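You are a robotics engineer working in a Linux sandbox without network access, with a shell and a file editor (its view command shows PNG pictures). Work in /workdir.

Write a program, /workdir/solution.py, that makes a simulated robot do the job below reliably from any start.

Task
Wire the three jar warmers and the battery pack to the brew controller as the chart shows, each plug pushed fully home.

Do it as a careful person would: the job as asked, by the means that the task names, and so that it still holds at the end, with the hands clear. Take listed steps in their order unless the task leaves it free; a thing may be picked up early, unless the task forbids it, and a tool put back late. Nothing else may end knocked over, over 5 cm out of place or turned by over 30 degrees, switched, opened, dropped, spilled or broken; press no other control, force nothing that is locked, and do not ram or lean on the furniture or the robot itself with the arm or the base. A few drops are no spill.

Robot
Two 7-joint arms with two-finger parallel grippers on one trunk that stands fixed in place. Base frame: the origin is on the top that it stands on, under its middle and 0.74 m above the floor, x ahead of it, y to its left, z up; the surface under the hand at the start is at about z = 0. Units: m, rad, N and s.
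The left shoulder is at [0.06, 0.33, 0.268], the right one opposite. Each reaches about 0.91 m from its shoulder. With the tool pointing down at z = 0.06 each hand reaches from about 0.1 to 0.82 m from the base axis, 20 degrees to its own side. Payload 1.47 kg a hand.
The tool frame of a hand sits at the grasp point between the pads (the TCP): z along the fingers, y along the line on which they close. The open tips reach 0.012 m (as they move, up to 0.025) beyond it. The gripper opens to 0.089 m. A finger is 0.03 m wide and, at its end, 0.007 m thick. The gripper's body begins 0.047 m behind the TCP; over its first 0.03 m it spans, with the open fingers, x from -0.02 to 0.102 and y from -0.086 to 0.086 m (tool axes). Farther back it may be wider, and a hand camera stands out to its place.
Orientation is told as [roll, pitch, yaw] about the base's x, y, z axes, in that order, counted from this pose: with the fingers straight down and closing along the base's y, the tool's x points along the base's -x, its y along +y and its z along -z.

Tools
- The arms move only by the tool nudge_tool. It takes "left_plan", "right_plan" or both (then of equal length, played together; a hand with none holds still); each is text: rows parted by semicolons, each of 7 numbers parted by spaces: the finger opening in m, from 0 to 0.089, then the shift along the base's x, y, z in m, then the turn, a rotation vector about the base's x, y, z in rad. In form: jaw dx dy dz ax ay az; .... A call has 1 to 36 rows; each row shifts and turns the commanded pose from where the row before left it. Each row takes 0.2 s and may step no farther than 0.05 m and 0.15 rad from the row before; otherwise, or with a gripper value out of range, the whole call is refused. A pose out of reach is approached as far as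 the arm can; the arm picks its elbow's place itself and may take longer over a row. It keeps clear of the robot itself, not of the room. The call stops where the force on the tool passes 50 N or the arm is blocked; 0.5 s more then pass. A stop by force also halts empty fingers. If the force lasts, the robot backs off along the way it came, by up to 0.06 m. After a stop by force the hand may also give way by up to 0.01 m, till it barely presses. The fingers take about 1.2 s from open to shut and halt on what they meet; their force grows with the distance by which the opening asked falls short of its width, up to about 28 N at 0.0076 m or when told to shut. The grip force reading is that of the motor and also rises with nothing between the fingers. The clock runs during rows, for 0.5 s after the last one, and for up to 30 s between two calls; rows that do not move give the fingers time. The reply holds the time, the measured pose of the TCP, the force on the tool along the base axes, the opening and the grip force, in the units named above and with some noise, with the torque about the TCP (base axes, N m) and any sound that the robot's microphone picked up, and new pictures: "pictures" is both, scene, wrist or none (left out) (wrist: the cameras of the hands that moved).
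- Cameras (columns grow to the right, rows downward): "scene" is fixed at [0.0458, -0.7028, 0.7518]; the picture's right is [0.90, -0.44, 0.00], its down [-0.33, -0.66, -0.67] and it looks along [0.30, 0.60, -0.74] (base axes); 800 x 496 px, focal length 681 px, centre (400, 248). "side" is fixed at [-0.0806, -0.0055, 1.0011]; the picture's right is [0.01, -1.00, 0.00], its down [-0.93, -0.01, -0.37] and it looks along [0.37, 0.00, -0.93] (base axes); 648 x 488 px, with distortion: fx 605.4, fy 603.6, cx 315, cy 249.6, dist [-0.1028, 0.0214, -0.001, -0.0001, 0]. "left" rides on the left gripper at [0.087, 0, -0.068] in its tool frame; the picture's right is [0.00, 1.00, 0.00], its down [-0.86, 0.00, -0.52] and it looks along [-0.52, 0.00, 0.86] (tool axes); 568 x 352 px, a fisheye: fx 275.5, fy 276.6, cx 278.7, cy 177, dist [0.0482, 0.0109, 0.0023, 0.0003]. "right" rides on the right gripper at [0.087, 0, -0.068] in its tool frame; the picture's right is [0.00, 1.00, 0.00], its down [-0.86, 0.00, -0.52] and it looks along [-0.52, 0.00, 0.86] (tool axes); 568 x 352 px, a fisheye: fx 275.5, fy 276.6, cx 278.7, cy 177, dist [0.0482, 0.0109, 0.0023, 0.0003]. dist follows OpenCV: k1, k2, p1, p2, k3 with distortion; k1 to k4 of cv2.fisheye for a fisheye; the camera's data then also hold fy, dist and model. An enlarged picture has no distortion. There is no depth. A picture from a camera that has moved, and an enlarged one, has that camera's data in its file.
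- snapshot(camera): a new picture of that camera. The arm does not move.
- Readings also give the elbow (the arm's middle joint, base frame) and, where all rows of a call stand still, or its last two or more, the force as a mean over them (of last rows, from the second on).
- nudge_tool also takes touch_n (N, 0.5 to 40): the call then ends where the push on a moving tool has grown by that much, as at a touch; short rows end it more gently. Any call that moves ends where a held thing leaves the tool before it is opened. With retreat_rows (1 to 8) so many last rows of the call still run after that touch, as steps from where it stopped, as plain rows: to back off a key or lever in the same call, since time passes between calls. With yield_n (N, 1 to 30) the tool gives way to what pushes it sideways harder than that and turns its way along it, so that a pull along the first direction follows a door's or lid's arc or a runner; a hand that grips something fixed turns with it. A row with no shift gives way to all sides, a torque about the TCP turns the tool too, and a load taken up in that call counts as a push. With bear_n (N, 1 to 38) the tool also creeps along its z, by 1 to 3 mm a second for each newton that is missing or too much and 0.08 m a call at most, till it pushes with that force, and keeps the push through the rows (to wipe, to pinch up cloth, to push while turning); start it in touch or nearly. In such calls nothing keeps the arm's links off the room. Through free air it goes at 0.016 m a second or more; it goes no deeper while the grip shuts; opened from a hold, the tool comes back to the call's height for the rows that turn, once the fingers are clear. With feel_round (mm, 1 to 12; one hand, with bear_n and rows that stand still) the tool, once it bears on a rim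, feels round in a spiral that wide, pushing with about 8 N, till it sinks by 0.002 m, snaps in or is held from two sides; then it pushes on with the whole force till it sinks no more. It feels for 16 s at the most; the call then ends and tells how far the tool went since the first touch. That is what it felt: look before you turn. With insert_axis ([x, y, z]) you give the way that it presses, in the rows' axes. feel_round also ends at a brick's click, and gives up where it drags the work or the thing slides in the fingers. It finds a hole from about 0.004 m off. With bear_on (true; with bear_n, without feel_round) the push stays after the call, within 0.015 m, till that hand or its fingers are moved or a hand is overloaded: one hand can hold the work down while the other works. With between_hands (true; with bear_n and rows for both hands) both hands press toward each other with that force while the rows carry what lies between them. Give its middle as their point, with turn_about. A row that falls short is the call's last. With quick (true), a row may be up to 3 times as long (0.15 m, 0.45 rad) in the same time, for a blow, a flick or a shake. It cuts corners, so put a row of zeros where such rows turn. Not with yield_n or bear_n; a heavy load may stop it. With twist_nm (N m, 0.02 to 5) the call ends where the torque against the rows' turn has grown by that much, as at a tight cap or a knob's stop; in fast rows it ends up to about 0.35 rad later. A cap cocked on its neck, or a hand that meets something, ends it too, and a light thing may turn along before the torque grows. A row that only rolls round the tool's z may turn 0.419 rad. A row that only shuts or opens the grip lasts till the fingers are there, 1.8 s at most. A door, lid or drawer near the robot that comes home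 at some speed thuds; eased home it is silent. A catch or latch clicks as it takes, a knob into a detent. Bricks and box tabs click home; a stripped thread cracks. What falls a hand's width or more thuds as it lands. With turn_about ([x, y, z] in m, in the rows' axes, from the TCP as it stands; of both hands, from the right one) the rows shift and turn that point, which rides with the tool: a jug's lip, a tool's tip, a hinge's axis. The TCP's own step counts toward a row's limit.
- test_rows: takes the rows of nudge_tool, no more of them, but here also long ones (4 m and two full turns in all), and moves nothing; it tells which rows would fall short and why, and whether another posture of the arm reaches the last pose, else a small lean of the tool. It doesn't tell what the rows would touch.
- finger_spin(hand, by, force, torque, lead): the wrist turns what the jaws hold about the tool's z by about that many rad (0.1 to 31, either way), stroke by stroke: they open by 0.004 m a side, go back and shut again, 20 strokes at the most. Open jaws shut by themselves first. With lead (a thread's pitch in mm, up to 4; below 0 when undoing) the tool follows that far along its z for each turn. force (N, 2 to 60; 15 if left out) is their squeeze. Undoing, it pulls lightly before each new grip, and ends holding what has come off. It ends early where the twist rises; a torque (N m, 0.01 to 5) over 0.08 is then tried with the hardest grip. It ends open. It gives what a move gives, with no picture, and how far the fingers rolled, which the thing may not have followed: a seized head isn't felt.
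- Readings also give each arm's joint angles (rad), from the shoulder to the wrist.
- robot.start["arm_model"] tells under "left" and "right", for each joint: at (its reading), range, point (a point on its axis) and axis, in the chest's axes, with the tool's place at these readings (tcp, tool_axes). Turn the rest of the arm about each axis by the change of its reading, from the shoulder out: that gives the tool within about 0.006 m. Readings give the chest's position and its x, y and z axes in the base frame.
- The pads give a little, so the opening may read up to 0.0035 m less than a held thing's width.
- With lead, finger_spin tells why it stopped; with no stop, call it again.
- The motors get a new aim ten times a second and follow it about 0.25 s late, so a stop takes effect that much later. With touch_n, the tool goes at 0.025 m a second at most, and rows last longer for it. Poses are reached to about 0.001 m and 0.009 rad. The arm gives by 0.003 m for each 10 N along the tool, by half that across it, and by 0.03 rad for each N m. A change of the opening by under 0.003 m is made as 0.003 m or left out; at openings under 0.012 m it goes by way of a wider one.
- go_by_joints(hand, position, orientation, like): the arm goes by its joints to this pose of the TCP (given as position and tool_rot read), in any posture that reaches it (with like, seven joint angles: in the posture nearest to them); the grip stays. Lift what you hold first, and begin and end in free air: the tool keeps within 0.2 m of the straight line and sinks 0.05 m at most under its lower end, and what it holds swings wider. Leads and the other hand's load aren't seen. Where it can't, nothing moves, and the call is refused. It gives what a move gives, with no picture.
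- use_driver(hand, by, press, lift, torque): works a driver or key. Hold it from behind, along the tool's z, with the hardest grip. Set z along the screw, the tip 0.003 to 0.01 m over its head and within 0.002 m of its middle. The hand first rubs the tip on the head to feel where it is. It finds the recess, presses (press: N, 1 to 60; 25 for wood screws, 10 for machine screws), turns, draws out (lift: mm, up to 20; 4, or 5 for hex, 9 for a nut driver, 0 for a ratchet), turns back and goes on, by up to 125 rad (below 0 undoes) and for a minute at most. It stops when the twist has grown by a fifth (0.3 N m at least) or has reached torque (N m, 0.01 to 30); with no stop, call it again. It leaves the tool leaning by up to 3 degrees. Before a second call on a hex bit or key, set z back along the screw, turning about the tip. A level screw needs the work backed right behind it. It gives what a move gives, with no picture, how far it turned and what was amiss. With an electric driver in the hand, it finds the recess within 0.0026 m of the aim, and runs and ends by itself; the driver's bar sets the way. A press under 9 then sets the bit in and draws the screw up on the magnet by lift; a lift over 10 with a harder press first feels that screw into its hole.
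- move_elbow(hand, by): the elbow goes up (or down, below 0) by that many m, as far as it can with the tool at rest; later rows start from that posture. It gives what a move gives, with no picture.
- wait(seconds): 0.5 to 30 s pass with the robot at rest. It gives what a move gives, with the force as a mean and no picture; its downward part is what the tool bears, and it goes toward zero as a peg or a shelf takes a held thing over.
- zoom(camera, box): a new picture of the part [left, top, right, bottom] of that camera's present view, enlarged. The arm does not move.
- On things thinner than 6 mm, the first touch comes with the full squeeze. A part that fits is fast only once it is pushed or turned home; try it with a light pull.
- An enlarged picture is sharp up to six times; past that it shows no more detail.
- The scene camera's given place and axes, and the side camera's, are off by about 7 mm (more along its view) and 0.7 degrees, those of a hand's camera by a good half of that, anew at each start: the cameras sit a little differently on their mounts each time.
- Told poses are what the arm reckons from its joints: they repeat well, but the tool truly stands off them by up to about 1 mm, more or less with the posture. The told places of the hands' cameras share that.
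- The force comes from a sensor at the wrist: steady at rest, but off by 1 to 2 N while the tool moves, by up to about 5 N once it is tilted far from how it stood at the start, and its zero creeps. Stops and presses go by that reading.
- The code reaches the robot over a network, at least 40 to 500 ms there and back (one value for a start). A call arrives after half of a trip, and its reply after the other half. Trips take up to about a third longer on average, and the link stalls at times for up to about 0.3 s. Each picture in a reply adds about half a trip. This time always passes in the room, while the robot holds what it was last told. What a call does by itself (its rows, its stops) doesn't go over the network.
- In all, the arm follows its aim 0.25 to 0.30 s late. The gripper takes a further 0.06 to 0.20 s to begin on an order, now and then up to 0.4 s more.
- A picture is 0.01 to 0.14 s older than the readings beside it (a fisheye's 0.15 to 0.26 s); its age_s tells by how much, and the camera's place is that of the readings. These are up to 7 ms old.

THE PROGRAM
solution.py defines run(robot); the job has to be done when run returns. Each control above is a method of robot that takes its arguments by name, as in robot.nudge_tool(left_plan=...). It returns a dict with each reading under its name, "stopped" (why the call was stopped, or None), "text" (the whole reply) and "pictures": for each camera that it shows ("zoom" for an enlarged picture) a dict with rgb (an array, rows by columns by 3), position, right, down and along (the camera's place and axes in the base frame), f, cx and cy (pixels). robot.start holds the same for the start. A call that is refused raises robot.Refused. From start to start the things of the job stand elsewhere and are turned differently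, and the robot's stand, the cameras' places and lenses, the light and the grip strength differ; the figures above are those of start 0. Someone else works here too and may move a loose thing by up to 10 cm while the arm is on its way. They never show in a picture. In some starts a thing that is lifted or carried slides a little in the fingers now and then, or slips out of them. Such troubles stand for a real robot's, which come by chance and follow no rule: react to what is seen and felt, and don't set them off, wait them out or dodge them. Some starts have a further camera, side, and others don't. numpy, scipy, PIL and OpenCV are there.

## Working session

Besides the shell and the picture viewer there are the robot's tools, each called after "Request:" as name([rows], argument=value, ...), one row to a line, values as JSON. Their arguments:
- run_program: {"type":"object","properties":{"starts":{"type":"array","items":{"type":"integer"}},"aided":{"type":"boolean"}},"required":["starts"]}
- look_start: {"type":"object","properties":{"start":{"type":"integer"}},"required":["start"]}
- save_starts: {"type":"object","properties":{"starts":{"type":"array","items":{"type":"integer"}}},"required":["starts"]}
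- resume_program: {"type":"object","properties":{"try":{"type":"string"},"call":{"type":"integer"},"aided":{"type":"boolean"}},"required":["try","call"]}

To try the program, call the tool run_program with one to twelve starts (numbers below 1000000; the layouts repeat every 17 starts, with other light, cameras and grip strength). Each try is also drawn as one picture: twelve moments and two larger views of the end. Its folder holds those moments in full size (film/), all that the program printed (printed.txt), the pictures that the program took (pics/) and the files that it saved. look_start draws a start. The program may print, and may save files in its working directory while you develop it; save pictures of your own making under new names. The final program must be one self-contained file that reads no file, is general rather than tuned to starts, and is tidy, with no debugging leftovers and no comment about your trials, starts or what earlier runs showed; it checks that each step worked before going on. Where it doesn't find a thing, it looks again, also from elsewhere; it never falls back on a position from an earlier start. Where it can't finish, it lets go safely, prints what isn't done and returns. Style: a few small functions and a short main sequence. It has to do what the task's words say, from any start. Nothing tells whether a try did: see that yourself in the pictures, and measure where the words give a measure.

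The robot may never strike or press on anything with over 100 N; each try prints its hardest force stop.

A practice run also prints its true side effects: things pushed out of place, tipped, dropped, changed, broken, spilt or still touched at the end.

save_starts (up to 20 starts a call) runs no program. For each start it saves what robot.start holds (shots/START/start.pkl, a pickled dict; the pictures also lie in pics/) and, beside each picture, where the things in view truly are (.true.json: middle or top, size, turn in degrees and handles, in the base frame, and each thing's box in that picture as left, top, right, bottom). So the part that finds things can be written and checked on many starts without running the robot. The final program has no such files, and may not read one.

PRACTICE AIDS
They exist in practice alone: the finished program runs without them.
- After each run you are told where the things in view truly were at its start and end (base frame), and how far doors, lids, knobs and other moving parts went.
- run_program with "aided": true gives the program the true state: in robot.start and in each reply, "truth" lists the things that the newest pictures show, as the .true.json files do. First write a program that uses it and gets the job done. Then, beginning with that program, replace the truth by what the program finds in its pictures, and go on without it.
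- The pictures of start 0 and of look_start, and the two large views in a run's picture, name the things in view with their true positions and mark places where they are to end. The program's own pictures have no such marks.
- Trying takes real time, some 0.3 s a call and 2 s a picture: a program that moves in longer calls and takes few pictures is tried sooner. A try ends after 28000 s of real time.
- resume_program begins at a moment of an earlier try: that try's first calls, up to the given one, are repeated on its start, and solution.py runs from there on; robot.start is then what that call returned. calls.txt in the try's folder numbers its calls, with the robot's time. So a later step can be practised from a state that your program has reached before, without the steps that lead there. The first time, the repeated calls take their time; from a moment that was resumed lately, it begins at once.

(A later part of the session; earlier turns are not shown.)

Request:
run_program(starts=[116,117,118,119,120,121,122,123,124,125,126,127])

```text
start 116: the program ran to its end; ended at 1685 s after 776 calls; force stops 0; side effects: none; picture: runs/032_start116/film.png
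truly, at the start (base frame, m): red lead middle [0.054, 0.172, 0.003]; red plug middle [0.093, 0.081, 0.007], turned -145.0 degrees; red plug middle [0.126, 0.104, 0.007], turned -145.0 degrees; red lead middle [0.351, -0.466, 0.003]; red plug middle [0.331, -0.369, 0.007], turned -180.0 degrees; red plug middle [0.371, -0.369, 0.007], turned -180.0 degrees; red lead middle [0.345, 0.159, 0.003]; red plug middle [0.32, 0.063, 0.007], turned 177.0 degrees; red plug middle [0.359, 0.061, 0.007], turned 177.0 degrees; blue lead middle [0.479, -0.484, 0.003]; blue plug middle [0.437, -0.391, 0.007], turned -167.0 degrees; blue plug middle [0.476, -0.382, 0.007], turned -167.0 degrees; blue lead middle [0.225, 0.182, 0.003]; blue plug middle [0.242, 0.082, 0.007], turned -159.0 degrees; blue plug middle [0.28, 0.096, 0.007], turned -159.0 degrees; blue lead middle [0.398, 0.226, 0.003]
truly, at the end (base frame, m): red lead middle [0.297, -0.079, 0.105]; red plug middle [0.22, -0.078, 0.046], turned 0.0 degrees; red plug middle [0.315, -0.01, 0.042], turned 90.0 degrees; red lead middle [0.268, -0.116, 0.079]; red plug middle [0.315, -0.128, 0.042], turned -100.0 degrees; red plug middle [0.219, -0.046, 0.046], turned 14.0 degrees; red lead middle [0.296, -0.147, 0.079]; red plug middle [0.315, -0.246, 0.042], turned 75.0 degrees; red plug middle [0.219, -0.111, 0.046], turned -10.0 degrees; blue lead middle [0.297, -0.148, 0.102]; blue plug middle [0.315, -0.054, 0.04], turned -85.0 degrees; blue plug middle [0.22, -0.18, 0.044], turned -10.0 degrees; blue lead middle [0.295, -0.217, 0.102]; blue plug middle [0.315, -0.29, 0.04], turned 70.0 degrees; blue plug middle [0.219, -0.212, 0.044], turned -45.0 degrees; blue lead middle [0.29, -0.156, 0.132]

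start 117: the program ran to its end; ended at 2135 s after 861 calls; force stops 0; side effects: none; picture: runs/032_start117/film.png
truly, at the start (base frame, m): red lead middle [0.219, 0.25, 0.003]; red plug middle [0.194, 0.154, 0.007], turned 177.0 degrees; red plug middle [0.234, 0.152, 0.007], turned 177.0 degrees; red lead middle [0.45, -0.366, 0.003]; red plug middle [0.432, -0.269, 0.007], turned 180.0 degrees; red plug middle [0.472, -0.269, 0.007], turned 179.0 degrees; red lead middle [0.439, 0.266, 0.003]; red plug middle [0.418, 0.169, 0.007], turned -180.0 degrees; red plug middle [0.458, 0.169, 0.007], turned 180.0 degrees; blue lead middle [0.545, -0.432, 0.003]; blue plug middle [0.498, -0.341, 0.007], turned -164.0 degrees; blue plug middle [0.537, -0.33, 0.007], turned -164.0 degrees; blue lead middle [0.33, 0.288, 0.003]; blue plug middle [0.338, 0.187, 0.007], turned -164.0 degrees; blue plug middle [0.376, 0.198, 0.007], turned -164.0 degrees; blue lead middle [0.509, 0.266, 0.003]
truly, at the end (base frame, m): red lead middle [0.363, -0.008, 0.106]; red plug middle [0.319, 0.054, 0.046], turned -1.0 degrees; red plug middle [0.415, -0.028, 0.042], turned 91.0 degrees; red lead middle [0.393, 0.047, 0.127]; red plug middle [0.319, 0.022, 0.046], turned 0.0 degrees; red plug middle [0.415, 0.09, 0.042], turned -90.0 degrees; red lead middle [0.394, -0.045, 0.08]; red plug middle [0.415, -0.146, 0.042], turned 90.0 degrees; red plug middle [0.319, -0.01, 0.046], turned 0.0 degrees; blue lead middle [0.396, -0.048, 0.099]; blue plug middle [0.415, 0.046, 0.04], turned -90.0 degrees; blue plug middle [0.319, -0.08, 0.044], turned 0.0 degrees; blue lead middle [0.39, -0.051, 0.13]; blue plug middle [0.319, -0.048, 0.044], turned -1.0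 degrees; blue plug middle [0.415, -0.072, 0.04], turned 92.0 degrees; blue lead middle [0.39, -0.111, 0.098]

start 118: the program ran to its end; ended at 1810 s after 805 calls; force stops 0; side effects: none; picture: runs/032_start118/film.png
truly, at the start (base frame, m): red lead middle [0.183, 0.256, 0.003]; red plug middle [0.155, 0.16, 0.007], turned 176.0 degrees; red plug middle [0.195, 0.157, 0.007], turned 176.0 degrees; red lead middle [0.401, -0.366, 0.003]; red plug middle [0.381, -0.269, 0.007], turned -180.0 degrees; red plug middle [0.421, -0.269, 0.007], turned -180.0 degrees; red lead middle [0.388, 0.266, 0.003]; red plug middle [0.368, 0.169, 0.007], turned -180.0 degrees; red plug middle [0.408, 0.169, 0.007], turned 180.0 degrees; blue lead middle [0.473, -0.366, 0.003]; blue plug middle [0.453, -0.266, 0.007], turned -180.0 degrees; blue plug middle [0.493, -0.266, 0.007], turned -180.0 degrees; blue lead middle [0.275, 0.321, 0.003]; blue plug middle [0.245, 0.224, 0.007], turned 174.0 degrees; blue plug middle [0.285, 0.22, 0.007], turned 174.0 degrees; blue lead middle [0.459, 0.299, 0.003]
truly, at the end (base frame, m): red lead middle [0.344, 0.019, 0.103]; red plug middle [0.269, 0.022, 0.046], turned 0.0 degrees; red plug middle [0.365, 0.09, 0.042], turned 91.0 degrees; red lead middle [0.31, -0.018, 0.081]; red plug middle [0.365, -0.028, 0.042], turned -89.0 degrees; red plug middle [0.269, 0.053, 0.046], turned 0.0 degrees; red lead middle [0.344, -0.046, 0.08]; red plug middle [0.365, -0.145, 0.042], turned 90.0 degrees; red plug middle [0.269, -0.01, 0.046], turned -1.0 degrees; blue lead middle [0.346, -0.048, 0.1]; blue plug middle [0.365, 0.046, 0.04], turned -85.0 degrees; blue plug middle [0.269, -0.08, 0.044],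 turned 1.0 degrees; blue lead middle [0.342, -0.047, 0.129]; blue plug middle [0.269, -0.048, 0.044], turned -2.0 degrees; blue plug middle [0.365, -0.072, 0.04], turned 92.0 degrees; blue lead middle [0.341, -0.111, 0.099]

start 119: the program ran to its end; ended at 1931 s after 816 calls; force stops 0; side effects: none; picture: runs/032_start119/film.png
truly, at the start (base frame, m): red lead middle [0.148, 0.146, 0.003]; red plug middle [0.13, 0.048, 0.007], turned -178.0 degrees; red plug middle [0.17, 0.049, 0.007], turned -178.0 degrees; red lead middle [0.401, -0.366, 0.003]; red plug middle [0.381, -0.269, 0.007], turned -180.0 degrees; red plug middle [0.421, -0.269, 0.007], turned -180.0 degrees; red lead middle [0.386, 0.287, 0.003]; red plug middle [0.369, 0.189, 0.007], turned -178.0 degrees; red plug middle [0.409, 0.191, 0.007], turned -178.0 degrees; blue lead middle [0.473, -0.366, 0.003]; blue plug middle [0.453, -0.266, 0.007], turned -180.0 degrees; blue plug middle [0.493, -0.266, 0.007], turned -180.0 degrees; blue lead middle [0.287, 0.239, 0.003]; blue plug middle [0.262, 0.141, 0.007], turned 177.0 degrees; blue plug middle [0.302, 0.139, 0.007], turned 177.0 degrees; blue lead middle [0.457, 0.285, 0.003]
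truly, at the end (base frame, m): red lead middle [0.343, 0.026, 0.115]; red plug middle [0.269, 0.022, 0.046], turned 1.0 degrees; red plug middle [0.365, 0.09, 0.042], turned 91.0 degrees; red lead middle [0.31, -0.022, 0.082]; red plug middle [0.365, -0.028, 0.042], turned -91.0 degrees; red plug middle [0.269, 0.053, 0.046], turned -2.0 degrees; red lead middle [0.342, -0.046, 0.079]; red plug middle [0.365, -0.145, 0.042], turned 90.0 degrees; red plug middle [0.269, -0.011, 0.047], turned 2.0 degrees; blue lead middle [0.338, -0.042, 0.117]; blue plug middle [0.365, 0.046, 0.04], turned -85.0 degrees; blue plug middle [0.269, -0.08, 0.044], turned 0.0 degrees; blue lead middle [0.337, -0.08, 0.125]; blue plug middle [0.269, -0.048, 0.044], turned -3.0 degrees; blue plug middle [0.365, -0.072, 0.04], turned 93.0 degrees; blue lead middle [0.339, -0.112, 0.105]

start 120: the program ran to its end; ended at 3041 s after 1598 calls; force stops 1, the hardest at 50 N; side effects: none; picture: runs/032_start120/film.png
truly, at the start (base frame, m): red lead middle [0.239, 0.213, 0.003]; red plug middle [0.183, 0.136, 0.007], turned 162.0 degrees; red plug middle [0.218, 0.113, 0.007], turned 156.0 degrees; red lead middle [0.42, -0.379, 0.004]; red plug middle [0.428, -0.278, 0.007], turned 165.0 degrees; red plug middle [0.468, -0.293, 0.007], turned 166.0 degrees; red lead middle [0.439, 0.266, 0.003]; red plug middle [0.418, 0.169, 0.007], turned -180.0 degrees; red plug middle [0.458, 0.169, 0.007], turned 180.0 degrees; blue lead middle [0.536, -0.393, 0.003]; blue plug middle [0.511, -0.297, 0.007], turned 179.0 degrees; blue plug middle [0.552, -0.29, 0.007], turned -179.0 degrees; blue lead middle [0.275, 0.259, 0.004]; blue plug middle [0.259, 0.158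, 0.007], turned -177.0 degrees; blue plug middle [0.3, 0.161, 0.007], turned -178.0 degrees; blue lead middle [0.502, 0.328, 0.003]
truly, at the end (base frame, m): red lead middle [0.366, -0.093, 0.111]; red plug middle [0.319, -0.01, 0.046], turned 0.0 degrees; red plug middle [0.415, -0.146, 0.042], turned 91.0 degrees; red lead middle [0.399, 0.046, 0.057]; red plug middle [0.319, 0.054, 0.046], turned 7.0 degrees; red plug middle [0.415, -0.028, 0.042], turned -95.0 degrees; red lead middle [0.5, -0.4, 0.013]; red plug middle [0.512, -0.537, 0.007], turned -7.0 degrees; red plug middle [0.438, -0.308, 0.009], turned -11.0 degrees; blue lead middle [0.393, -0.047, 0.105]; blue plug middle [0.415, 0.046, 0.04], turned -90.0 degrees; blue plug middle [0.319, -0.08, 0.044], turned 1.0 degrees; blue lead middle [0.394, -0.05, 0.127]; blue plug middle [0.319, -0.048, 0.044], turned -1.0 degrees; blue plug middle [0.415, -0.072, 0.04], turned 92.0 degrees; blue lead middle [0.388, -0.112, 0.105]

start 121: the program ran to its end; ended at 1983 s after 832 calls; force stops 0; side effects: none; picture: runs/032_start121/film.png
truly, at the start (base frame, m): red lead middle [0.125, 0.127, 0.003]; red plug middle [0.161, 0.034, 0.007], turned -147.0 degrees; red plug middle [0.194, 0.056, 0.007], turned -147.0 degrees; red lead middle [0.446, -0.432, 0.003]; red plug middle [0.43, -0.334, 0.007], turned 177.0 degrees; red plug middle [0.47, -0.335, 0.007], turned 177.0 degrees; red lead middle [0.439, 0.273, 0.003]; red plug middle [0.416, 0.176, 0.007], turned 179.0 degrees; red plug middle [0.456, 0.175, 0.007], turned 178.0 degrees; blue lead middle [0.552, -0.442, 0.003]; blue plug middle [0.528, -0.343, 0.007], turned -178.0 degrees; blue plug middle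 [0.568, -0.342, 0.007], turned -178.0 degrees; blue lead middle [0.236, 0.175, 0.003]; blue plug middle [0.263, 0.078, 0.007], turned -153.0 degrees; blue plug middle [0.298, 0.096, 0.007], turned -153.0 degrees; blue lead middle [0.509, 0.243, 0.003]
truly, at the end (base frame, m): red lead middle [0.375, -0.043, 0.114]; red plug middle [0.319, 0.004, 0.046], turned -1.0 degrees; red plug middle [0.415, -0.078, 0.042], turned 91.0 degrees; red lead middle [0.385, -0.026, 0.123]; red plug middle [0.415, 0.04, 0.042], turned -91.0 degrees; red plug middle [0.319, -0.028, 0.046], turned 0.0 degrees; red lead middle [0.378, -0.134, 0.122]; red plug middle [0.319, -0.06, 0.046], turned 0.0 degrees; red plug middle [0.415, -0.196, 0.042], turned 90.0 degrees; blue lead middle [0.386, -0.088, 0.122]; blue plug middle [0.415, -0.004, 0.04], turned -104.0 degrees; blue plug middle [0.319, -0.13, 0.044], turned 0.0 degrees; blue lead middle [0.392, -0.119, 0.127]; blue plug middle [0.319, -0.098, 0.044], turned -2.0 degrees; blue plug middle [0.415, -0.122, 0.04], turned 93.0 degrees; blue lead middle [0.385, -0.174, 0.123]

start 122: the program crashed; ended at 1534 s after 674 calls; force stops 10, the hardest at 68 N; side effects: none; picture: runs/032_start122/film.png
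truly, at the start (base frame, m): red lead middle [0.08, 0.17, 0.003]; red plug middle [0.098, 0.072, 0.007], turned -158.0 degrees; red plug middle [0.135, 0.087, 0.007], turned -158.0 degrees; red lead middle [0.35, -0.366, 0.003]; red plug middle [0.331, -0.269, 0.007], turned -180.0 degrees; red plug middle [0.371, -0.269, 0.007], turned 180.0 degrees; red lead middle [0.341, 0.276, 0.003]; red plug middle [0.318, 0.179, 0.007], turned 179.0 degrees; red plug middle [0.358, 0.178, 0.007], turned 179.0 degrees; blue lead middle [0.489, -0.386, 0.003]; blue plug middle [0.423, -0.309, 0.007], turned -151.0 degrees; blue plug middle [0.458, -0.289, 0.007], turned -151.0 degrees; blue lead middle [0.25, 0.298, 0.003]; blue plug middle [0.242, 0.197, 0.007], turned -173.0 degrees; blue plug middle [0.282, 0.202, 0.007], turned -173.0 degrees; blue lead middle [0.409, 0.266, 0.003]
truly, at the end (base frame, m): red lead middle [0.284, 0.039, 0.107]; red plug middle [0.257, 0.1, 0.015], turned -148.0 degrees; red plug middle [0.315, -0.028, 0.042], turned 90.0 degrees; red lead middle [0.304, 0.041, 0.109]; red plug middle [0.219, 0.022, 0.046], turned -13.0 degrees; red plug middle [0.315, 0.09, 0.042], turned -91.0 degrees; red lead middle [0.271, -0.093, 0.112]; red plug middle [0.219, -0.01, 0.046], turned -30.0 degrees; red plug middle [0.315, -0.146, 0.042], turned 91.0 degrees; blue lead middle [0.292, -0.048, 0.104]; blue plug middle [0.315, 0.046, 0.04], turned -90.0 degrees; blue plug middle [0.219, -0.08, 0.044], turned 1.0 degrees; blue lead middle [0.277, -0.166, 0.129]; blue plug middle [0.219, -0.112, 0.044], turned -10.0 degrees; blue plug middle [0.315, -0.19, 0.04], turned 91.0 degrees; blue lead middle [0.287, -0.015, 0.112]
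Traceback (most recent call last):
  File "solution.py", line 1395, in run
    raise RuntimeError(err)
RuntimeError: Trouble('the left hand fell short of its goal (None)')

start 123: the program ran to its end; ended at 1909 s after 805 calls; force stops 0; side effects: none; picture: runs/032_start123/film.png
truly, at the start (base frame, m): red lead middle [0.116, 0.128, 0.003]; red plug middle [0.079, 0.036, 0.007], turned 171.0 degrees; red plug middle [0.119, 0.029, 0.007], turned 170.0 degrees; red lead middle [0.351, -0.366, 0.003]; red plug middle [0.331, -0.269, 0.007], turned -180.0 degrees; red plug middle [0.371, -0.269, 0.007], turned -180.0 degrees; red lead middle [0.338, 0.266, 0.003]; red plug middle [0.318, 0.169, 0.007], turned -180.0 degrees; red plug middle [0.358, 0.169, 0.007], turned 180.0 degrees; blue lead middle [0.45, -0.393, 0.003]; blue plug middle [0.411, -0.299, 0.007], turned -169.0 degrees; blue plug middle [0.451, -0.291, 0.007], turned -169.0 degrees; blue lead middle [0.229, 0.245, 0.003]; blue plug middle [0.197, 0.148, 0.007], turned 173.0 degrees; blue plug middle [0.237, 0.143, 0.007], turned 173.0 degrees; blue lead middle [0.404, 0.271, 0.003]
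truly, at the end (base frame, m): red lead middle [0.288, 0.013, 0.13]; red plug middle [0.22, 0.054, 0.046], turned -5.0 degrees; red plug middle [0.315, -0.028, 0.042], turned 91.0 degrees; red lead middle [0.301, -0.052, 0.078]; red plug middle [0.219, -0.01, 0.046], turned -24.0 degrees; red plug middle [0.315, -0.146, 0.042], turned -106.0 degrees; red lead middle [0.291, 0.037, 0.126]; red plug middle [0.219, 0.021, 0.046], turned -14.0 degrees; red plug middle [0.315, 0.09, 0.042], turned 91.0 degrees; blue lead middle [0.295, -0.051, 0.085]; blue plug middle [0.315, 0.046, 0.04], turned -90.0 degrees; blue plug middle [0.219, -0.08, 0.044], turned 1.0 degrees; blue lead middle [0.267, -0.177, 0.124]; blue plug middle [0.219, -0.112, 0.044], turned -12.0 degrees; blue plug middle [0.315, -0.19, 0.04], turned 91.0 degrees; blue lead middle [0.279, -0.022, 0.057]

start 124: the program ran to its end; ended at 2009 s after 942 calls; force stops 0; side effects: none; picture: runs/032_start124/film.png
truly, at the start (base frame, m): red lead middle [0.202, 0.25, 0.003]; red plug middle [0.137, 0.173, 0.007], turned 150.0 degrees; red plug middle [0.172, 0.156, 0.007], turned 153.0 degrees; red lead middle [0.404, -0.379, 0.003]; red plug middle [0.381, -0.281, 0.007], turned -176.0 degrees; red plug middle [0.418, -0.281, 0.007], turned -176.0 degrees; red lead middle [0.388, 0.261, 0.003]; red plug middle [0.367, 0.164, 0.007], turned 180.0 degrees; red plug middle [0.407, 0.164, 0.007], turned 180.0 degrees; blue lead middle [0.463, -0.376, 0.003]; blue plug middle [0.459, -0.277, 0.007], turned 172.0 degrees; blue plug middle [0.498, -0.278, 0.007], turned 170.0 degrees; blue lead middle [0.285, 0.253, 0.003]; blue plug middle [0.273, 0.153, 0.007], turned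 -176.0 degrees; blue plug middle [0.312, 0.155, 0.007], turned -173.0 degrees; blue lead middle [0.459, 0.266, 0.003]
truly, at the end (base frame, m): red lead middle [0.346, 0.023, 0.106]; red plug middle [0.269, 0.021, 0.046], turned 1.0 degrees; red plug middle [0.365, 0.091, 0.044], turned 90.0 degrees; red lead middle [0.346, 0.044, 0.057]; red plug middle [0.269, 0.054, 0.046], turned 3.0 degrees; red plug middle [0.365, -0.028, 0.042], turned -90.0 degrees; red lead middle [0.346, -0.046, 0.085]; red plug middle [0.365, -0.146, 0.042], turned 90.0 degrees; red plug middle [0.269, -0.011, 0.046], turned 1.0 degrees; blue lead middle [0.338, -0.044, 0.115]; blue plug middle [0.365, 0.046, 0.04], turned -85.0 degrees; blue plug middle [0.269, -0.08, 0.044], turned 0.0 degrees; blue lead middle [0.335, -0.085, 0.123]; blue plug middle [0.269, -0.048, 0.044], turned -4.0 degrees; blue plug middle [0.365, -0.072, 0.04], turned 93.0 degrees; blue lead middle [0.338, -0.112, 0.107]

start 125: the program ran to its end; ended at 1889 s after 817 calls; force stops 0; side effects: none; picture: runs/032_start125/film.png
truly, at the start (base frame, m): red lead middle [0.201, 0.271, 0.003]; red plug middle [0.177, 0.174, 0.007], turned 178.0 degrees; red plug middle [0.217, 0.173, 0.007], turned 178.0 degrees; red lead middle [0.401, -0.316, 0.003]; red plug middle [0.381, -0.219, 0.007], turned -180.0 degrees; red plug middle [0.421, -0.219, 0.007], turned -180.0 degrees; red lead middle [0.388, 0.316, 0.003]; red plug middle [0.368, 0.219, 0.007], turned -180.0 degrees; red plug middle [0.408, 0.219, 0.007], turned 180.0 degrees; blue lead middle [0.479, -0.344, 0.003]; blue plug middle [0.478, -0.242, 0.007], turned 169.0 degrees; blue plug middle [0.518, -0.249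, 0.007], turned 169.0 degrees; blue lead middle [0.291, 0.343, 0.003]; blue plug middle [0.281, 0.242, 0.007], turned -175.0 degrees; blue plug middle [0.32, 0.246, 0.007], turned -175.0 degrees; blue lead middle [0.459, 0.316, 0.003]
truly, at the end (base frame, m): red lead middle [0.306, 0.132, 0.123]; red plug middle [0.365, 0.14, 0.042], turned 95.0 degrees; red plug middle [0.269, 0.072, 0.046], turned 0.0 degrees; red lead middle [0.308, 0.031, 0.086]; red plug middle [0.365, 0.022, 0.042], turned -90.0 degrees; red plug middle [0.269, 0.103, 0.046], turned 4.0 degrees; red lead middle [0.345, 0.004, 0.082]; red plug middle [0.365, -0.095, 0.042], turned 90.0 degrees; red plug middle [0.269, 0.039, 0.046], turned 0.0 degrees; blue lead middle [0.337, 0.007, 0.116]; blue plug middle [0.365, 0.096, 0.04], turned -85.0 degrees; blue plug middle [0.269, -0.03, 0.044], turned 0.0 degrees; blue lead middle [0.335, -0.034, 0.123]; blue plug middle [0.269, 0.002, 0.044], turned -2.0 degrees; blue plug middle [0.365, -0.022, 0.04], turned 92.0 degrees; blue lead middle [0.337, -0.061, 0.106]

start 126: the program ran to its end; ended at 2145 s after 987 calls; force stops 1, the hardest at 63 N; side effects: none; picture: runs/032_start126/film.png
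truly, at the start (base frame, m): red lead middle [0.167, 0.127, 0.004]; red plug middle [0.099, 0.056, 0.007], turned 146.0 degrees; red plug middle [0.132, 0.033, 0.007], turned 146.0 degrees; red lead middle [0.351, -0.366, 0.003]; red plug middle [0.331, -0.269, 0.007], turned -180.0 degrees; red plug middle [0.371, -0.269, 0.007], turned -180.0 degrees; red lead middle [0.337, 0.255, 0.003]; red plug middle [0.318, 0.157, 0.007], turned -179.0 degrees; red plug middle [0.358, 0.158, 0.007], turned -179.0 degrees; blue lead middle [0.451, -0.389, 0.003]; blue plug middle [0.427, -0.29, 0.007], turned -178.0 degrees; blue plug middle [0.467, -0.288, 0.007], turned -178.0 degrees; blue lead middle [0.201, 0.244, 0.003]; blue plug middle [0.178, 0.146, 0.007], turned 178.0 degrees; blue plug middle [0.218, 0.144, 0.007], turned 178.0 degrees; blue lead middle [0.409, 0.266, 0.003]
truly, at the end (base frame, m): red lead middle [0.281, 0.006, 0.131]; red plug middle [0.219, 0.054, 0.046], turned -5.0 degrees; red plug middle [0.315, -0.028, 0.042], turned 91.0 degrees; red lead middle [0.235, -0.098, 0.068]; red plug middle [0.315, -0.146, 0.042], turned -106.0 degrees; red plug middle [0.219, -0.01, 0.046], turned -25.0 degrees; red lead middle [0.293, 0.035, 0.124]; red plug middle [0.219, 0.021, 0.046], turned -15.0 degrees; red plug middle [0.315, 0.09, 0.042], turned 91.0 degrees; blue lead middle [0.295, -0.051, 0.086]; blue plug middle [0.315, 0.046, 0.04], turned -90.0 degrees; blue plug middle [0.219, -0.08, 0.044], turned 0.0 degrees; blue lead middle [0.292, -0.113, 0.102]; blue plug middle [0.315, -0.19, 0.04], turned 89.0 degrees; blue plug middle [0.219, -0.112, 0.044], turned -10.0 degrees; blue lead middle [0.286, -0.009, 0.097]

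start 127: the program ran to its end; ended at 1905 s after 813 calls; force stops 0; side effects: none; picture: runs/032_start127/film.png
truly, at the start (base frame, m): red lead middle [0.274, 0.256, 0.003]; red plug middle [0.232, 0.166, 0.007], turned 167.0 degrees; red plug middle [0.271, 0.157, 0.007], turned 167.0 degrees; red lead middle [0.455, -0.371, 0.003]; red plug middle [0.432, -0.274, 0.007], turned -178.0 degrees; red plug middle [0.472, -0.273, 0.007], turned -178.0 degrees; red lead middle [0.444, 0.283, 0.003]; red plug middle [0.418, 0.187, 0.007], turned 177.0 degrees; red plug middle [0.458, 0.185, 0.007], turned 177.0 degrees; blue lead middle [0.554, -0.389, 0.003]; blue plug middle [0.529, -0.29, 0.007], turned -177.0 degrees; blue plug middle [0.569, -0.288, 0.007], turned -177.0 degrees; blue lead middle [0.375, 0.279, 0.003]; blue plug middle [0.342, 0.184, 0.007], turned 172.0 degrees; blue plug middle [0.382, 0.178, 0.007], turned 172.0 degrees; blue lead middle [0.509, 0.266, 0.003]
truly, at the end (base frame, m): red lead middle [0.381, 0.004, 0.102]; red plug middle [0.319, 0.054, 0.046], turned 0.0 degrees; red plug middle [0.415, -0.028, 0.042], turned 91.0 degrees; red lead middle [0.356, -0.104, 0.094]; red plug middle [0.415, -0.146, 0.042], turned -105.0 degrees; red plug middle [0.319, -0.01, 0.046], turned -1.0 degrees; red lead middle [0.389, 0.05, 0.131]; red plug middle [0.319, 0.022, 0.046], turned 0.0 degrees; red plug middle [0.415, 0.09, 0.042], turned 95.0 degrees; blue lead middle [0.396, -0.048, 0.101]; blue plug middle [0.415, 0.046, 0.04], turned -89.0 degrees; blue plug middle [0.319, -0.08, 0.044], turned 0.0 degrees; blue lead middle [0.394, -0.044, 0.126]; blue plug middle [0.319, -0.048, 0.044], turned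 -1.0 degrees; blue plug middle [0.415, -0.072, 0.04], turned 93.0 degrees; blue lead middle [0.391, -0.112, 0.101]
```

```bash
cd /workdir
python dev/pl.py 032 | cut -c1-330
```

```text
== 2_start116 14 ok
All seven leads are plugged in.
== 2_start117 14 ok
214 r b None L(-26,1)-1.3 T-7.0 -7.0/-2 -7.4/4 -9.2/7 -10.5/13 -12.5/14 -14.1/14s -15.4/28sm-.20 E2.20 JAM None
   [230]heard: pop
232 r b None L(-20,-13)-1.1 T-5.8 -5.8/0 -7.2/5 -8.6/6 -10.1/12 -11.2/18 -14.0/14s -15.1/21s -15.2/27s E2.40 JAM None
   [249]heard: pop
251 r b None L(-21,13)-1.2 T-5.8 -5.8/0 -7.3/4 -9.0/6 -9.8/12 -12.1/14 -13.7/14s -15.1/28s E1.10 JAM None
   [267]heard: pop
All seven leads are plugged in.
== 2_start118 14 ok
All seven leads are plugged in.
== 2_start119 14 ok
TROUBLE2 the lead has moved 655
Not done: power lead
== 2_start120 12 ok
612 l r None L(-26,-1)-.3 T-1.3 F(.3,-1.9,-7.8) -7.6/4 -7.6/13 -7.9/18 -9.4/20s -9.5/22s E1.50 JAM None
   [628]heard: pop
630 l r None L(-19,-15)-.7 T-1.8 F(.3,-1.6,-7.5) -7.4/1 -7.5/12 -7.9/18 -8.8/20s -9.3/22s E1.80 JAM None
   [646]heard: pop
648 l r None L(-19,11)-.6 T-6.2 -6.2/-0 -6.3/8 -7.0/10 -7.7/15 -8.5/19 -9.5/23s E1.90 JAM None
   [663]heard: pop
665 l r None L(-12,-2)-.7 T-5.1 -5.1/0 -5.4/7 -6.9/11 -7.5/16 -8.1/20 -9.4/20sm.09 -9.5/22s E1.60 JAM None
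   [681]heard: pop
683 l r None L(-26,11)-.5 T-5.5 -5.5/-0 -5.7/7 -6.4/9 -7.7/15 -8.7/19s -8.8/20s -9.3/20sm.09 -9.7/24s E1.20 JAM None
   [700]heard: pop
702 l r None L(-25,-15).2 T-5.8 -5.8/0 -5.9/8 -7.0/12 -7.7/15 -9.0/18s -9.2/21s -9.9/23s E1.70 JAM None
   [718]heard: pop
TROUBLE a plug would not go home 719
   [721]heard: thud
745 l r None L(-26,-0).4 T-.5 F(.9,-1.1,-6.4)x -6.5/7 -6.9/16 -7.3/23 -7.6/27 -7.5/31 E.40 JAM None
763 l r None L(-19,-15)-.3 T-5.4 -5.4/0 -5.4/6 -6.3/10 -6.7/14 -7.7/19 -9.0/20s -9.3/23s E1.20 JAM None
   [779]heard: pop
781 l r None L(-18,12)-.2 T-5.7 -5.7/0 -5.7/7 -6.2/10m.10 -7.2/16 -7.4/18 -8.0/24 -8.4/27 -8.5/33m.09 -10.1/4s -10.0/9s -10.4/16sm.10 -10.8/17s -11.0/22sm.11 -11.1/25sm.10 E.50 JAM None
   [804]heard: pop
806 l r None L(-12,-2)-3.5 T-8.6 -8.6/0 -8.7/7 -9.5/10 -10.1/14 -10.3/18 -10.5/24m.09 -10.7/31m.19 -11.0/32m.11 -11.1/38m.15 -11.2/37 -11.2/37m.14 -11.4/39m.10 E.90 JAM None
829 l r None L(-27,11)-3.3 T-8.5 -8.5/0 -8.5/7 -9.3/11 -9.9/14 -10.7/18 -10.7/24 -10.9/29m.12 -11.2/37m.13 -11.2/36m.10 -11.2/36 -11.2/38m.14 -11.5/38m.14 -11.5/39 E1.10 JAM None
853 l r None L(-26,-15)-3.2 T-6.8 -6.8/0 -7.0/8 -7.7/11 -8.8/17 -9.3/21 -10.1/25 -11.7/29sm.10 E.50 JAM None
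   [869]heard: pop
TROUBLE a plug would not go home 870
   [872]heard: thud
896 l r None L(-27,-0)-1.2 T-1.4 F(1.1,-1.3,-8.1) -8.0/0 -8.0/7 -8.2/14 -8.8/19 -9.1/21 -9.7/28s E.80 JAM None
   [913]heard: pop
915 l r None L(-18,-15)-1.9 T-7.1 -7.1/-0 -7.1/6 -7.6/9 -8.9/14 -9.3/17 -9.7/21 -9.8/28 -10.1/29s E1.30 JAM None
   [932]heard: pop
934 l r None L(-18,12)-2.1 T-7.3 -7.3/0 -7.2/6 -8.2/11 -8.4/14 -9.2/18 -10.1/21s -10.2/22sm.10 E.60 JAM None
   [950]heard: pop
952 l r None L(-11,-2)-2.2 T-7.3 -7.3/-0 -7.3/6 -8.0/9 -8.5/14 -9.4/17 -10.3/21sm.10 -10.4/22sm.12 E1.30 JAM None
   [968]heard: pop
970 l r None L(-25,12)-2.0 T-7.7 -7.7/-0 -7.7/6 -8.0/10 -8.7/15 -9.3/19 -9.4/22 -9.7/30m.09 -9.6/32 -10.7/34sm.18 E1.30 JAM None
   [988]heard: pop
990 l r None L(-24,-14)-2.2 T-7.7 -7.7/0 -7.8/6 -8.6/9 -9.3/13 -9.8/17 -10.2/23 -10.4/27 -10.4/32 -10.4/36 -10.5/37m.12 -10.5/37 -10.5/37m.10 E1.30 JAM None
TROUBLE a plug would not go home 1012
   [1014]heard: thud
1038 l r None L(-27,0)-.9 T-2.4 F(1.1,-.8,-7.9) -7.6/1 -7.6/10 -7.6/14 -8.0/18 -9.5/21s -9.7/22s -9.8/21s -10.0/23s E1.10 JAM None
   [1057]heard: pop
1059 l r None L(-19,-15)-.7 T-6.0 -6.0/0 -5.9/6 -6.9/9 -7.4/13 -8.0/17 -8.7/23 -8.9/27 -9.0/30 -8.9/28 -8.9/32 E1.10 JAM None
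1080 l r None L(-18,12)-.9 T-5.9 -5.9/1m.12 -6.1/7m.11 -6.9/10 -7.3/14 -8.4/19 -9.8/21s -9.9/20s -10.0/26sm.11 E.90 JAM None
   [1097]heard: pop
1099 l r None L(-12,-1)-1.0 T-6.1 -6.1/0 -6.1/8 -6.8/9 -7.5/13 -8.2/17 -9.7/19s -9.8/20s -9.9/23s E.70 JAM None
   [1116]heard: pop
1118 l r None L(-26,12)-1.0 T-5.5 -5.5/0 -5.5/6 -6.6/9 -7.7/14 -8.1/17 -10.0/20s -10.1/22s E1.30 JAM None
   [1134]heard: pop
1136 l r None L(-25,-15)-.9 T-6.3 -6.3/-0 -6.3/6 -7.0/9 -7.9/14 -8.5/18 -8.8/24 -8.8/30 -8.8/34 -9.2/38m.11 -9.2/35 -9.2/39s E.90 JAM None
   [1156]heard: pop
TROUBLE a plug would not go home 1157
   [1159]heard: thud
TROUBLE2 the lead has to be taken up anew 1163
TROUBLE2 the lead has moved 1186
TROUBLE2 the lead has moved 1208
   [1236]heard: thud
TROUBLE2 a plug slipped out of the right hand 1236
TROUBLE2 the lead has moved 1258
TROUBLE the cord has caught on a hand 1305
TROUBLE2 the lead has moved 1423
TROUBLE2 the lead has moved 1445
TROUBLE2 the lead has moved 1467
TROUBLE2 the lead has moved 1489
TROUBLE2 the lead has moved 1511
TROUBLE2 the lead has moved 1533
TROUBLE2 the lead has moved 1555
TROUBLE2 the lead has moved 1577
Not done: red lead 2
== 2_start121 14 ok
781 r w None L(-26,1)-1.3 T-1.2 F(-2.8,1.3,-5.1) -5.1/1 -5.1/7 -5.4/15 -6.1/18 -8.8/18s -9.0/22s -9.1/25sm.11 E.30 JAM None
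   [799]heard: pop
Not done: power lead
== 2_start122 11 ok
TROUBLE the left hand fell short of its goal (stopped in row 10 (left hand): the force on the tool passed its limit at 62 N (the readings are from after the stop); the commanded pose is now the measured one) 626
TROUBLE the right hand fell short of its goal (stopped in row 30 (right hand): the force on the tool passed its limit at 52 N (the readings are from after the stop) (hand on the other arm); the commanded pose is now the measured one) 630
TROUBLE the right hand fell short of its goal (None) 635
TROUBLE the right hand fell short of its goal (None) 639
TROUBLE the right hand fell short of its goal (None) 643
TROUBLE the right hand fell short of its goal (None) 647
TROUBLE the right hand fell short of its goal (None) 651
TROUBLE the right hand fell short of its goal (None) 655
TROUBLE the right hand fell short of its goal (None) 659
TROUBLE2 a lead is in at one end only 662
   [667]heard: thud
== 2_start123 14 ok
All seven leads are plugged in.
== 2_start124 14 ok
599 l r None L(-26,-1).9 T-3.5 -3.5/0 -3.5/4 -4.4/9 -5.3/13 -5.7/16 -6.5/20 -6.9/26 -6.8/27 -6.9/29m.11 -6.9/31 E.10 JAM None
620 l r None L(-19,-13)-.1 T-4.2 -4.2/0 -4.3/6 -5.0/11 -5.9/14 -6.3/16 -6.7/21 -7.1/25 -8.1/27s E1.10 JAM None
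   [637]heard: pop
639 l r None L(-20,11)-.1 T-4.7 -4.7/0 -4.7/4 -5.1/10 -5.6/11 -6.2/15 -6.9/20 -7.3/25 -7.6/30m.11 -7.6/32m.12 -7.8/37 E.80 JAM None
660 l r None L(-12,-1)-.4 T-4.7 -4.7/0 -4.7/6 -5.3/10 -6.3/13 -6.7/16 -7.3/20m.10 -7.8/25m.13 -7.8/30 -7.8/34 -7.9/37m.11 E.70 JAM None
681 l r None L(-26,12)-.4 T-4.9 -4.9/0m.11 -5.0/6 -5.2/10 -6.5/13 -7.0/17 -7.3/21m.10 -9.2/23s E.80 JAM None
   [697]heard: pop
699 l r None L(-26,-14)1.4 T-3.3 -3.3/0 -3.3/6 -3.6/10 -4.9/13 -5.2/17 -6.1/21 -6.4/25 -6.6/30 -10.8/15m.16 -10.9/32 -10.9/36 -10.9/37 E.70 JAM None
TROUBLE a plug would not go home 721
All seven leads are plugged in.
== 2_start125 14 ok
769 r w None L(-27,1)-1.4 T-1.5 F(-2.0,1.0,-6.3) -6.3/0 -6.3/7 -7.5/13 -8.6/16m.09 -9.0/23sm.15 E.50 JAM None
   [785]heard: pop
Not done: power lead
== 2_start126 14 ok
316 l b None L(-13,-1).3 T.2 F(4.3,-.2,-7.9) -8.0/0m-.12 -7.9/8 -8.2/11 -9.1/15 -9.8/18 -10.9/22 -11.3/25 -11.4/28 -11.4/30 E.30 JAM None
TROUBLE the left hand fell short of its goal (stopped in row 10 (left hand): the force on the tool passed its limit at 63 N (the readings are from after the stop); the commanded pose is now the measured one) 542
631 l b None L(-20,13)7.2 T7.1 F(8.2,.8,-8.3) -8.3/0 -8.3/4 -8.4/10 -8.3/13 -8.3/16 -8.4/22 -8.4/24 -8.5/27m-.11 -8.6/28 -8.7/30 -8.8/32 E.00 JAM None
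655 l b None L(-3,1)5.0 T-8.8 -8.8/5 -8.8/10 -8.8/13 -8.9/17 -8.8/22 -8.9/25 -8.9/27 -8.9/29 -9.0/30 E.30 JAM None
675 l b None L(-18,14)4.8 T-9.0 -9.0/2 -9.0/8 -9.0/12 -9.0/16 -9.1/21 -9.0/24 -9.1/28 -9.4/31 -9.5/34 -9.5/37 -9.5/36 -9.6/38 E.40 JAM None
698 l b None L(-9,16)4.6 T-9.5 -9.5/4 -9.5/9 -9.5/12 -9.6/15 -9.5/21 -9.6/23 -9.6/29 -9.7/32 -9.7/36 -9.8/37 -9.9/36 -9.9/38 E.30 JAM None
721 l b None L(-3,5)4.0 T-9.8 -9.8/5 -9.7/9 -9.8/13 -9.8/18 -9.8/21 -9.8/27 -9.9/30 -9.9/32 -10.0/36 -10.0/37 E.20 JAM None
742 l b None L(-17,17)4.0 T-9.9 -9.9/4 -9.9/10 -10.0/14 -10.0/18 -9.9/21 -10.0/26 -10.0/29 -10.1/32 -10.5/36 -10.6/37 E.40 JAM None
TROUBLE a plug would not go home 762
All seven leads are plugged in.
== 2_start127 14 ok
All seven leads are plugged in.
```

```bash
cd /workdir && ls && ls src dev runs | head -150 && wc -l src/*.py
```

```text
__pycache__
dev
old
pics
runs
shots
solution.py
src
start0
dev:
dbg.py
dry.py
e1.py
e10.py
e11.py
e12.py
e13.py
e14.py
e15.py
e16.py
e17.py
e2.py
e3.py
e4.py
e5.py
e6.py
e7.py
e8.py
e9.py
fake.py
k1.py
kin.py
lg.py
lib0.py
mk.sh
mk2.sh
mont.py
mounts7.pkl
off.py
picof.py
pics.py
pl.py
pl2.py
state.py
sum.py
t1.py
t10.py
t11.py
t12.py
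t13.py
t14.py
t15.py
t2.py
t3.py
t4.py
t5.py
t6.py
t7.py
t8.py
t9.py
tools.py
top.py
two.py
v
wh.py
wh2.py

runs:
002_start0
003_start0
004_start0
005_start0
006_start0
007_start18
007_start19
007_start20
007_start21
007_start22
007_start23
007_start24
007_start25
007_start26
007_start27
007_start28
007_start29
008_start23
009_start0
009_start23
009_start26
009_start30
009_start31
009_start32
009_start33
010_start0
011_start0
012_start0
013_start0
014_start0
015_start0
016_start0
016_start23
016_start31
016_start32
016_start34
016_start35
017_start0
017_start23
018_start0
018_start23
018_start36
018_start38
019_start18
019_start20
019_start22
019_start23
019_start24
019_start26
019_start27
019_start28
019_start31
019_start33
019_start36
019_start38
020_start20
020_start26
020_start31
021_start26
022_start26
023_start26
024_start0
024_start18
024_start20
024_start22
024_start23
024_start24
024_start26
024_start28
024_start31
024_start33
024_start36
024_start38
025_start28
026_start0
026_start18
026_start20
026_start22
026_start23
026_start24
026_start26
026_start28
026_start31
026_start33
026_start36
026_start38
027_start20
027_start28
028_start20
028_start28
029_start0
  222 src/a_core.py
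  111 src/b_calib.py
  112 src/c_devices.py
   64 src/d_chart.py
  122 src/e_plugs.py
   40 src/f_survey.py
  153 src/g_room.py
   88 src/h_pick.py
  113 src/i_hang.py
  229 src/j_plug.py
   74 src/z_main.py
 1328 total
```

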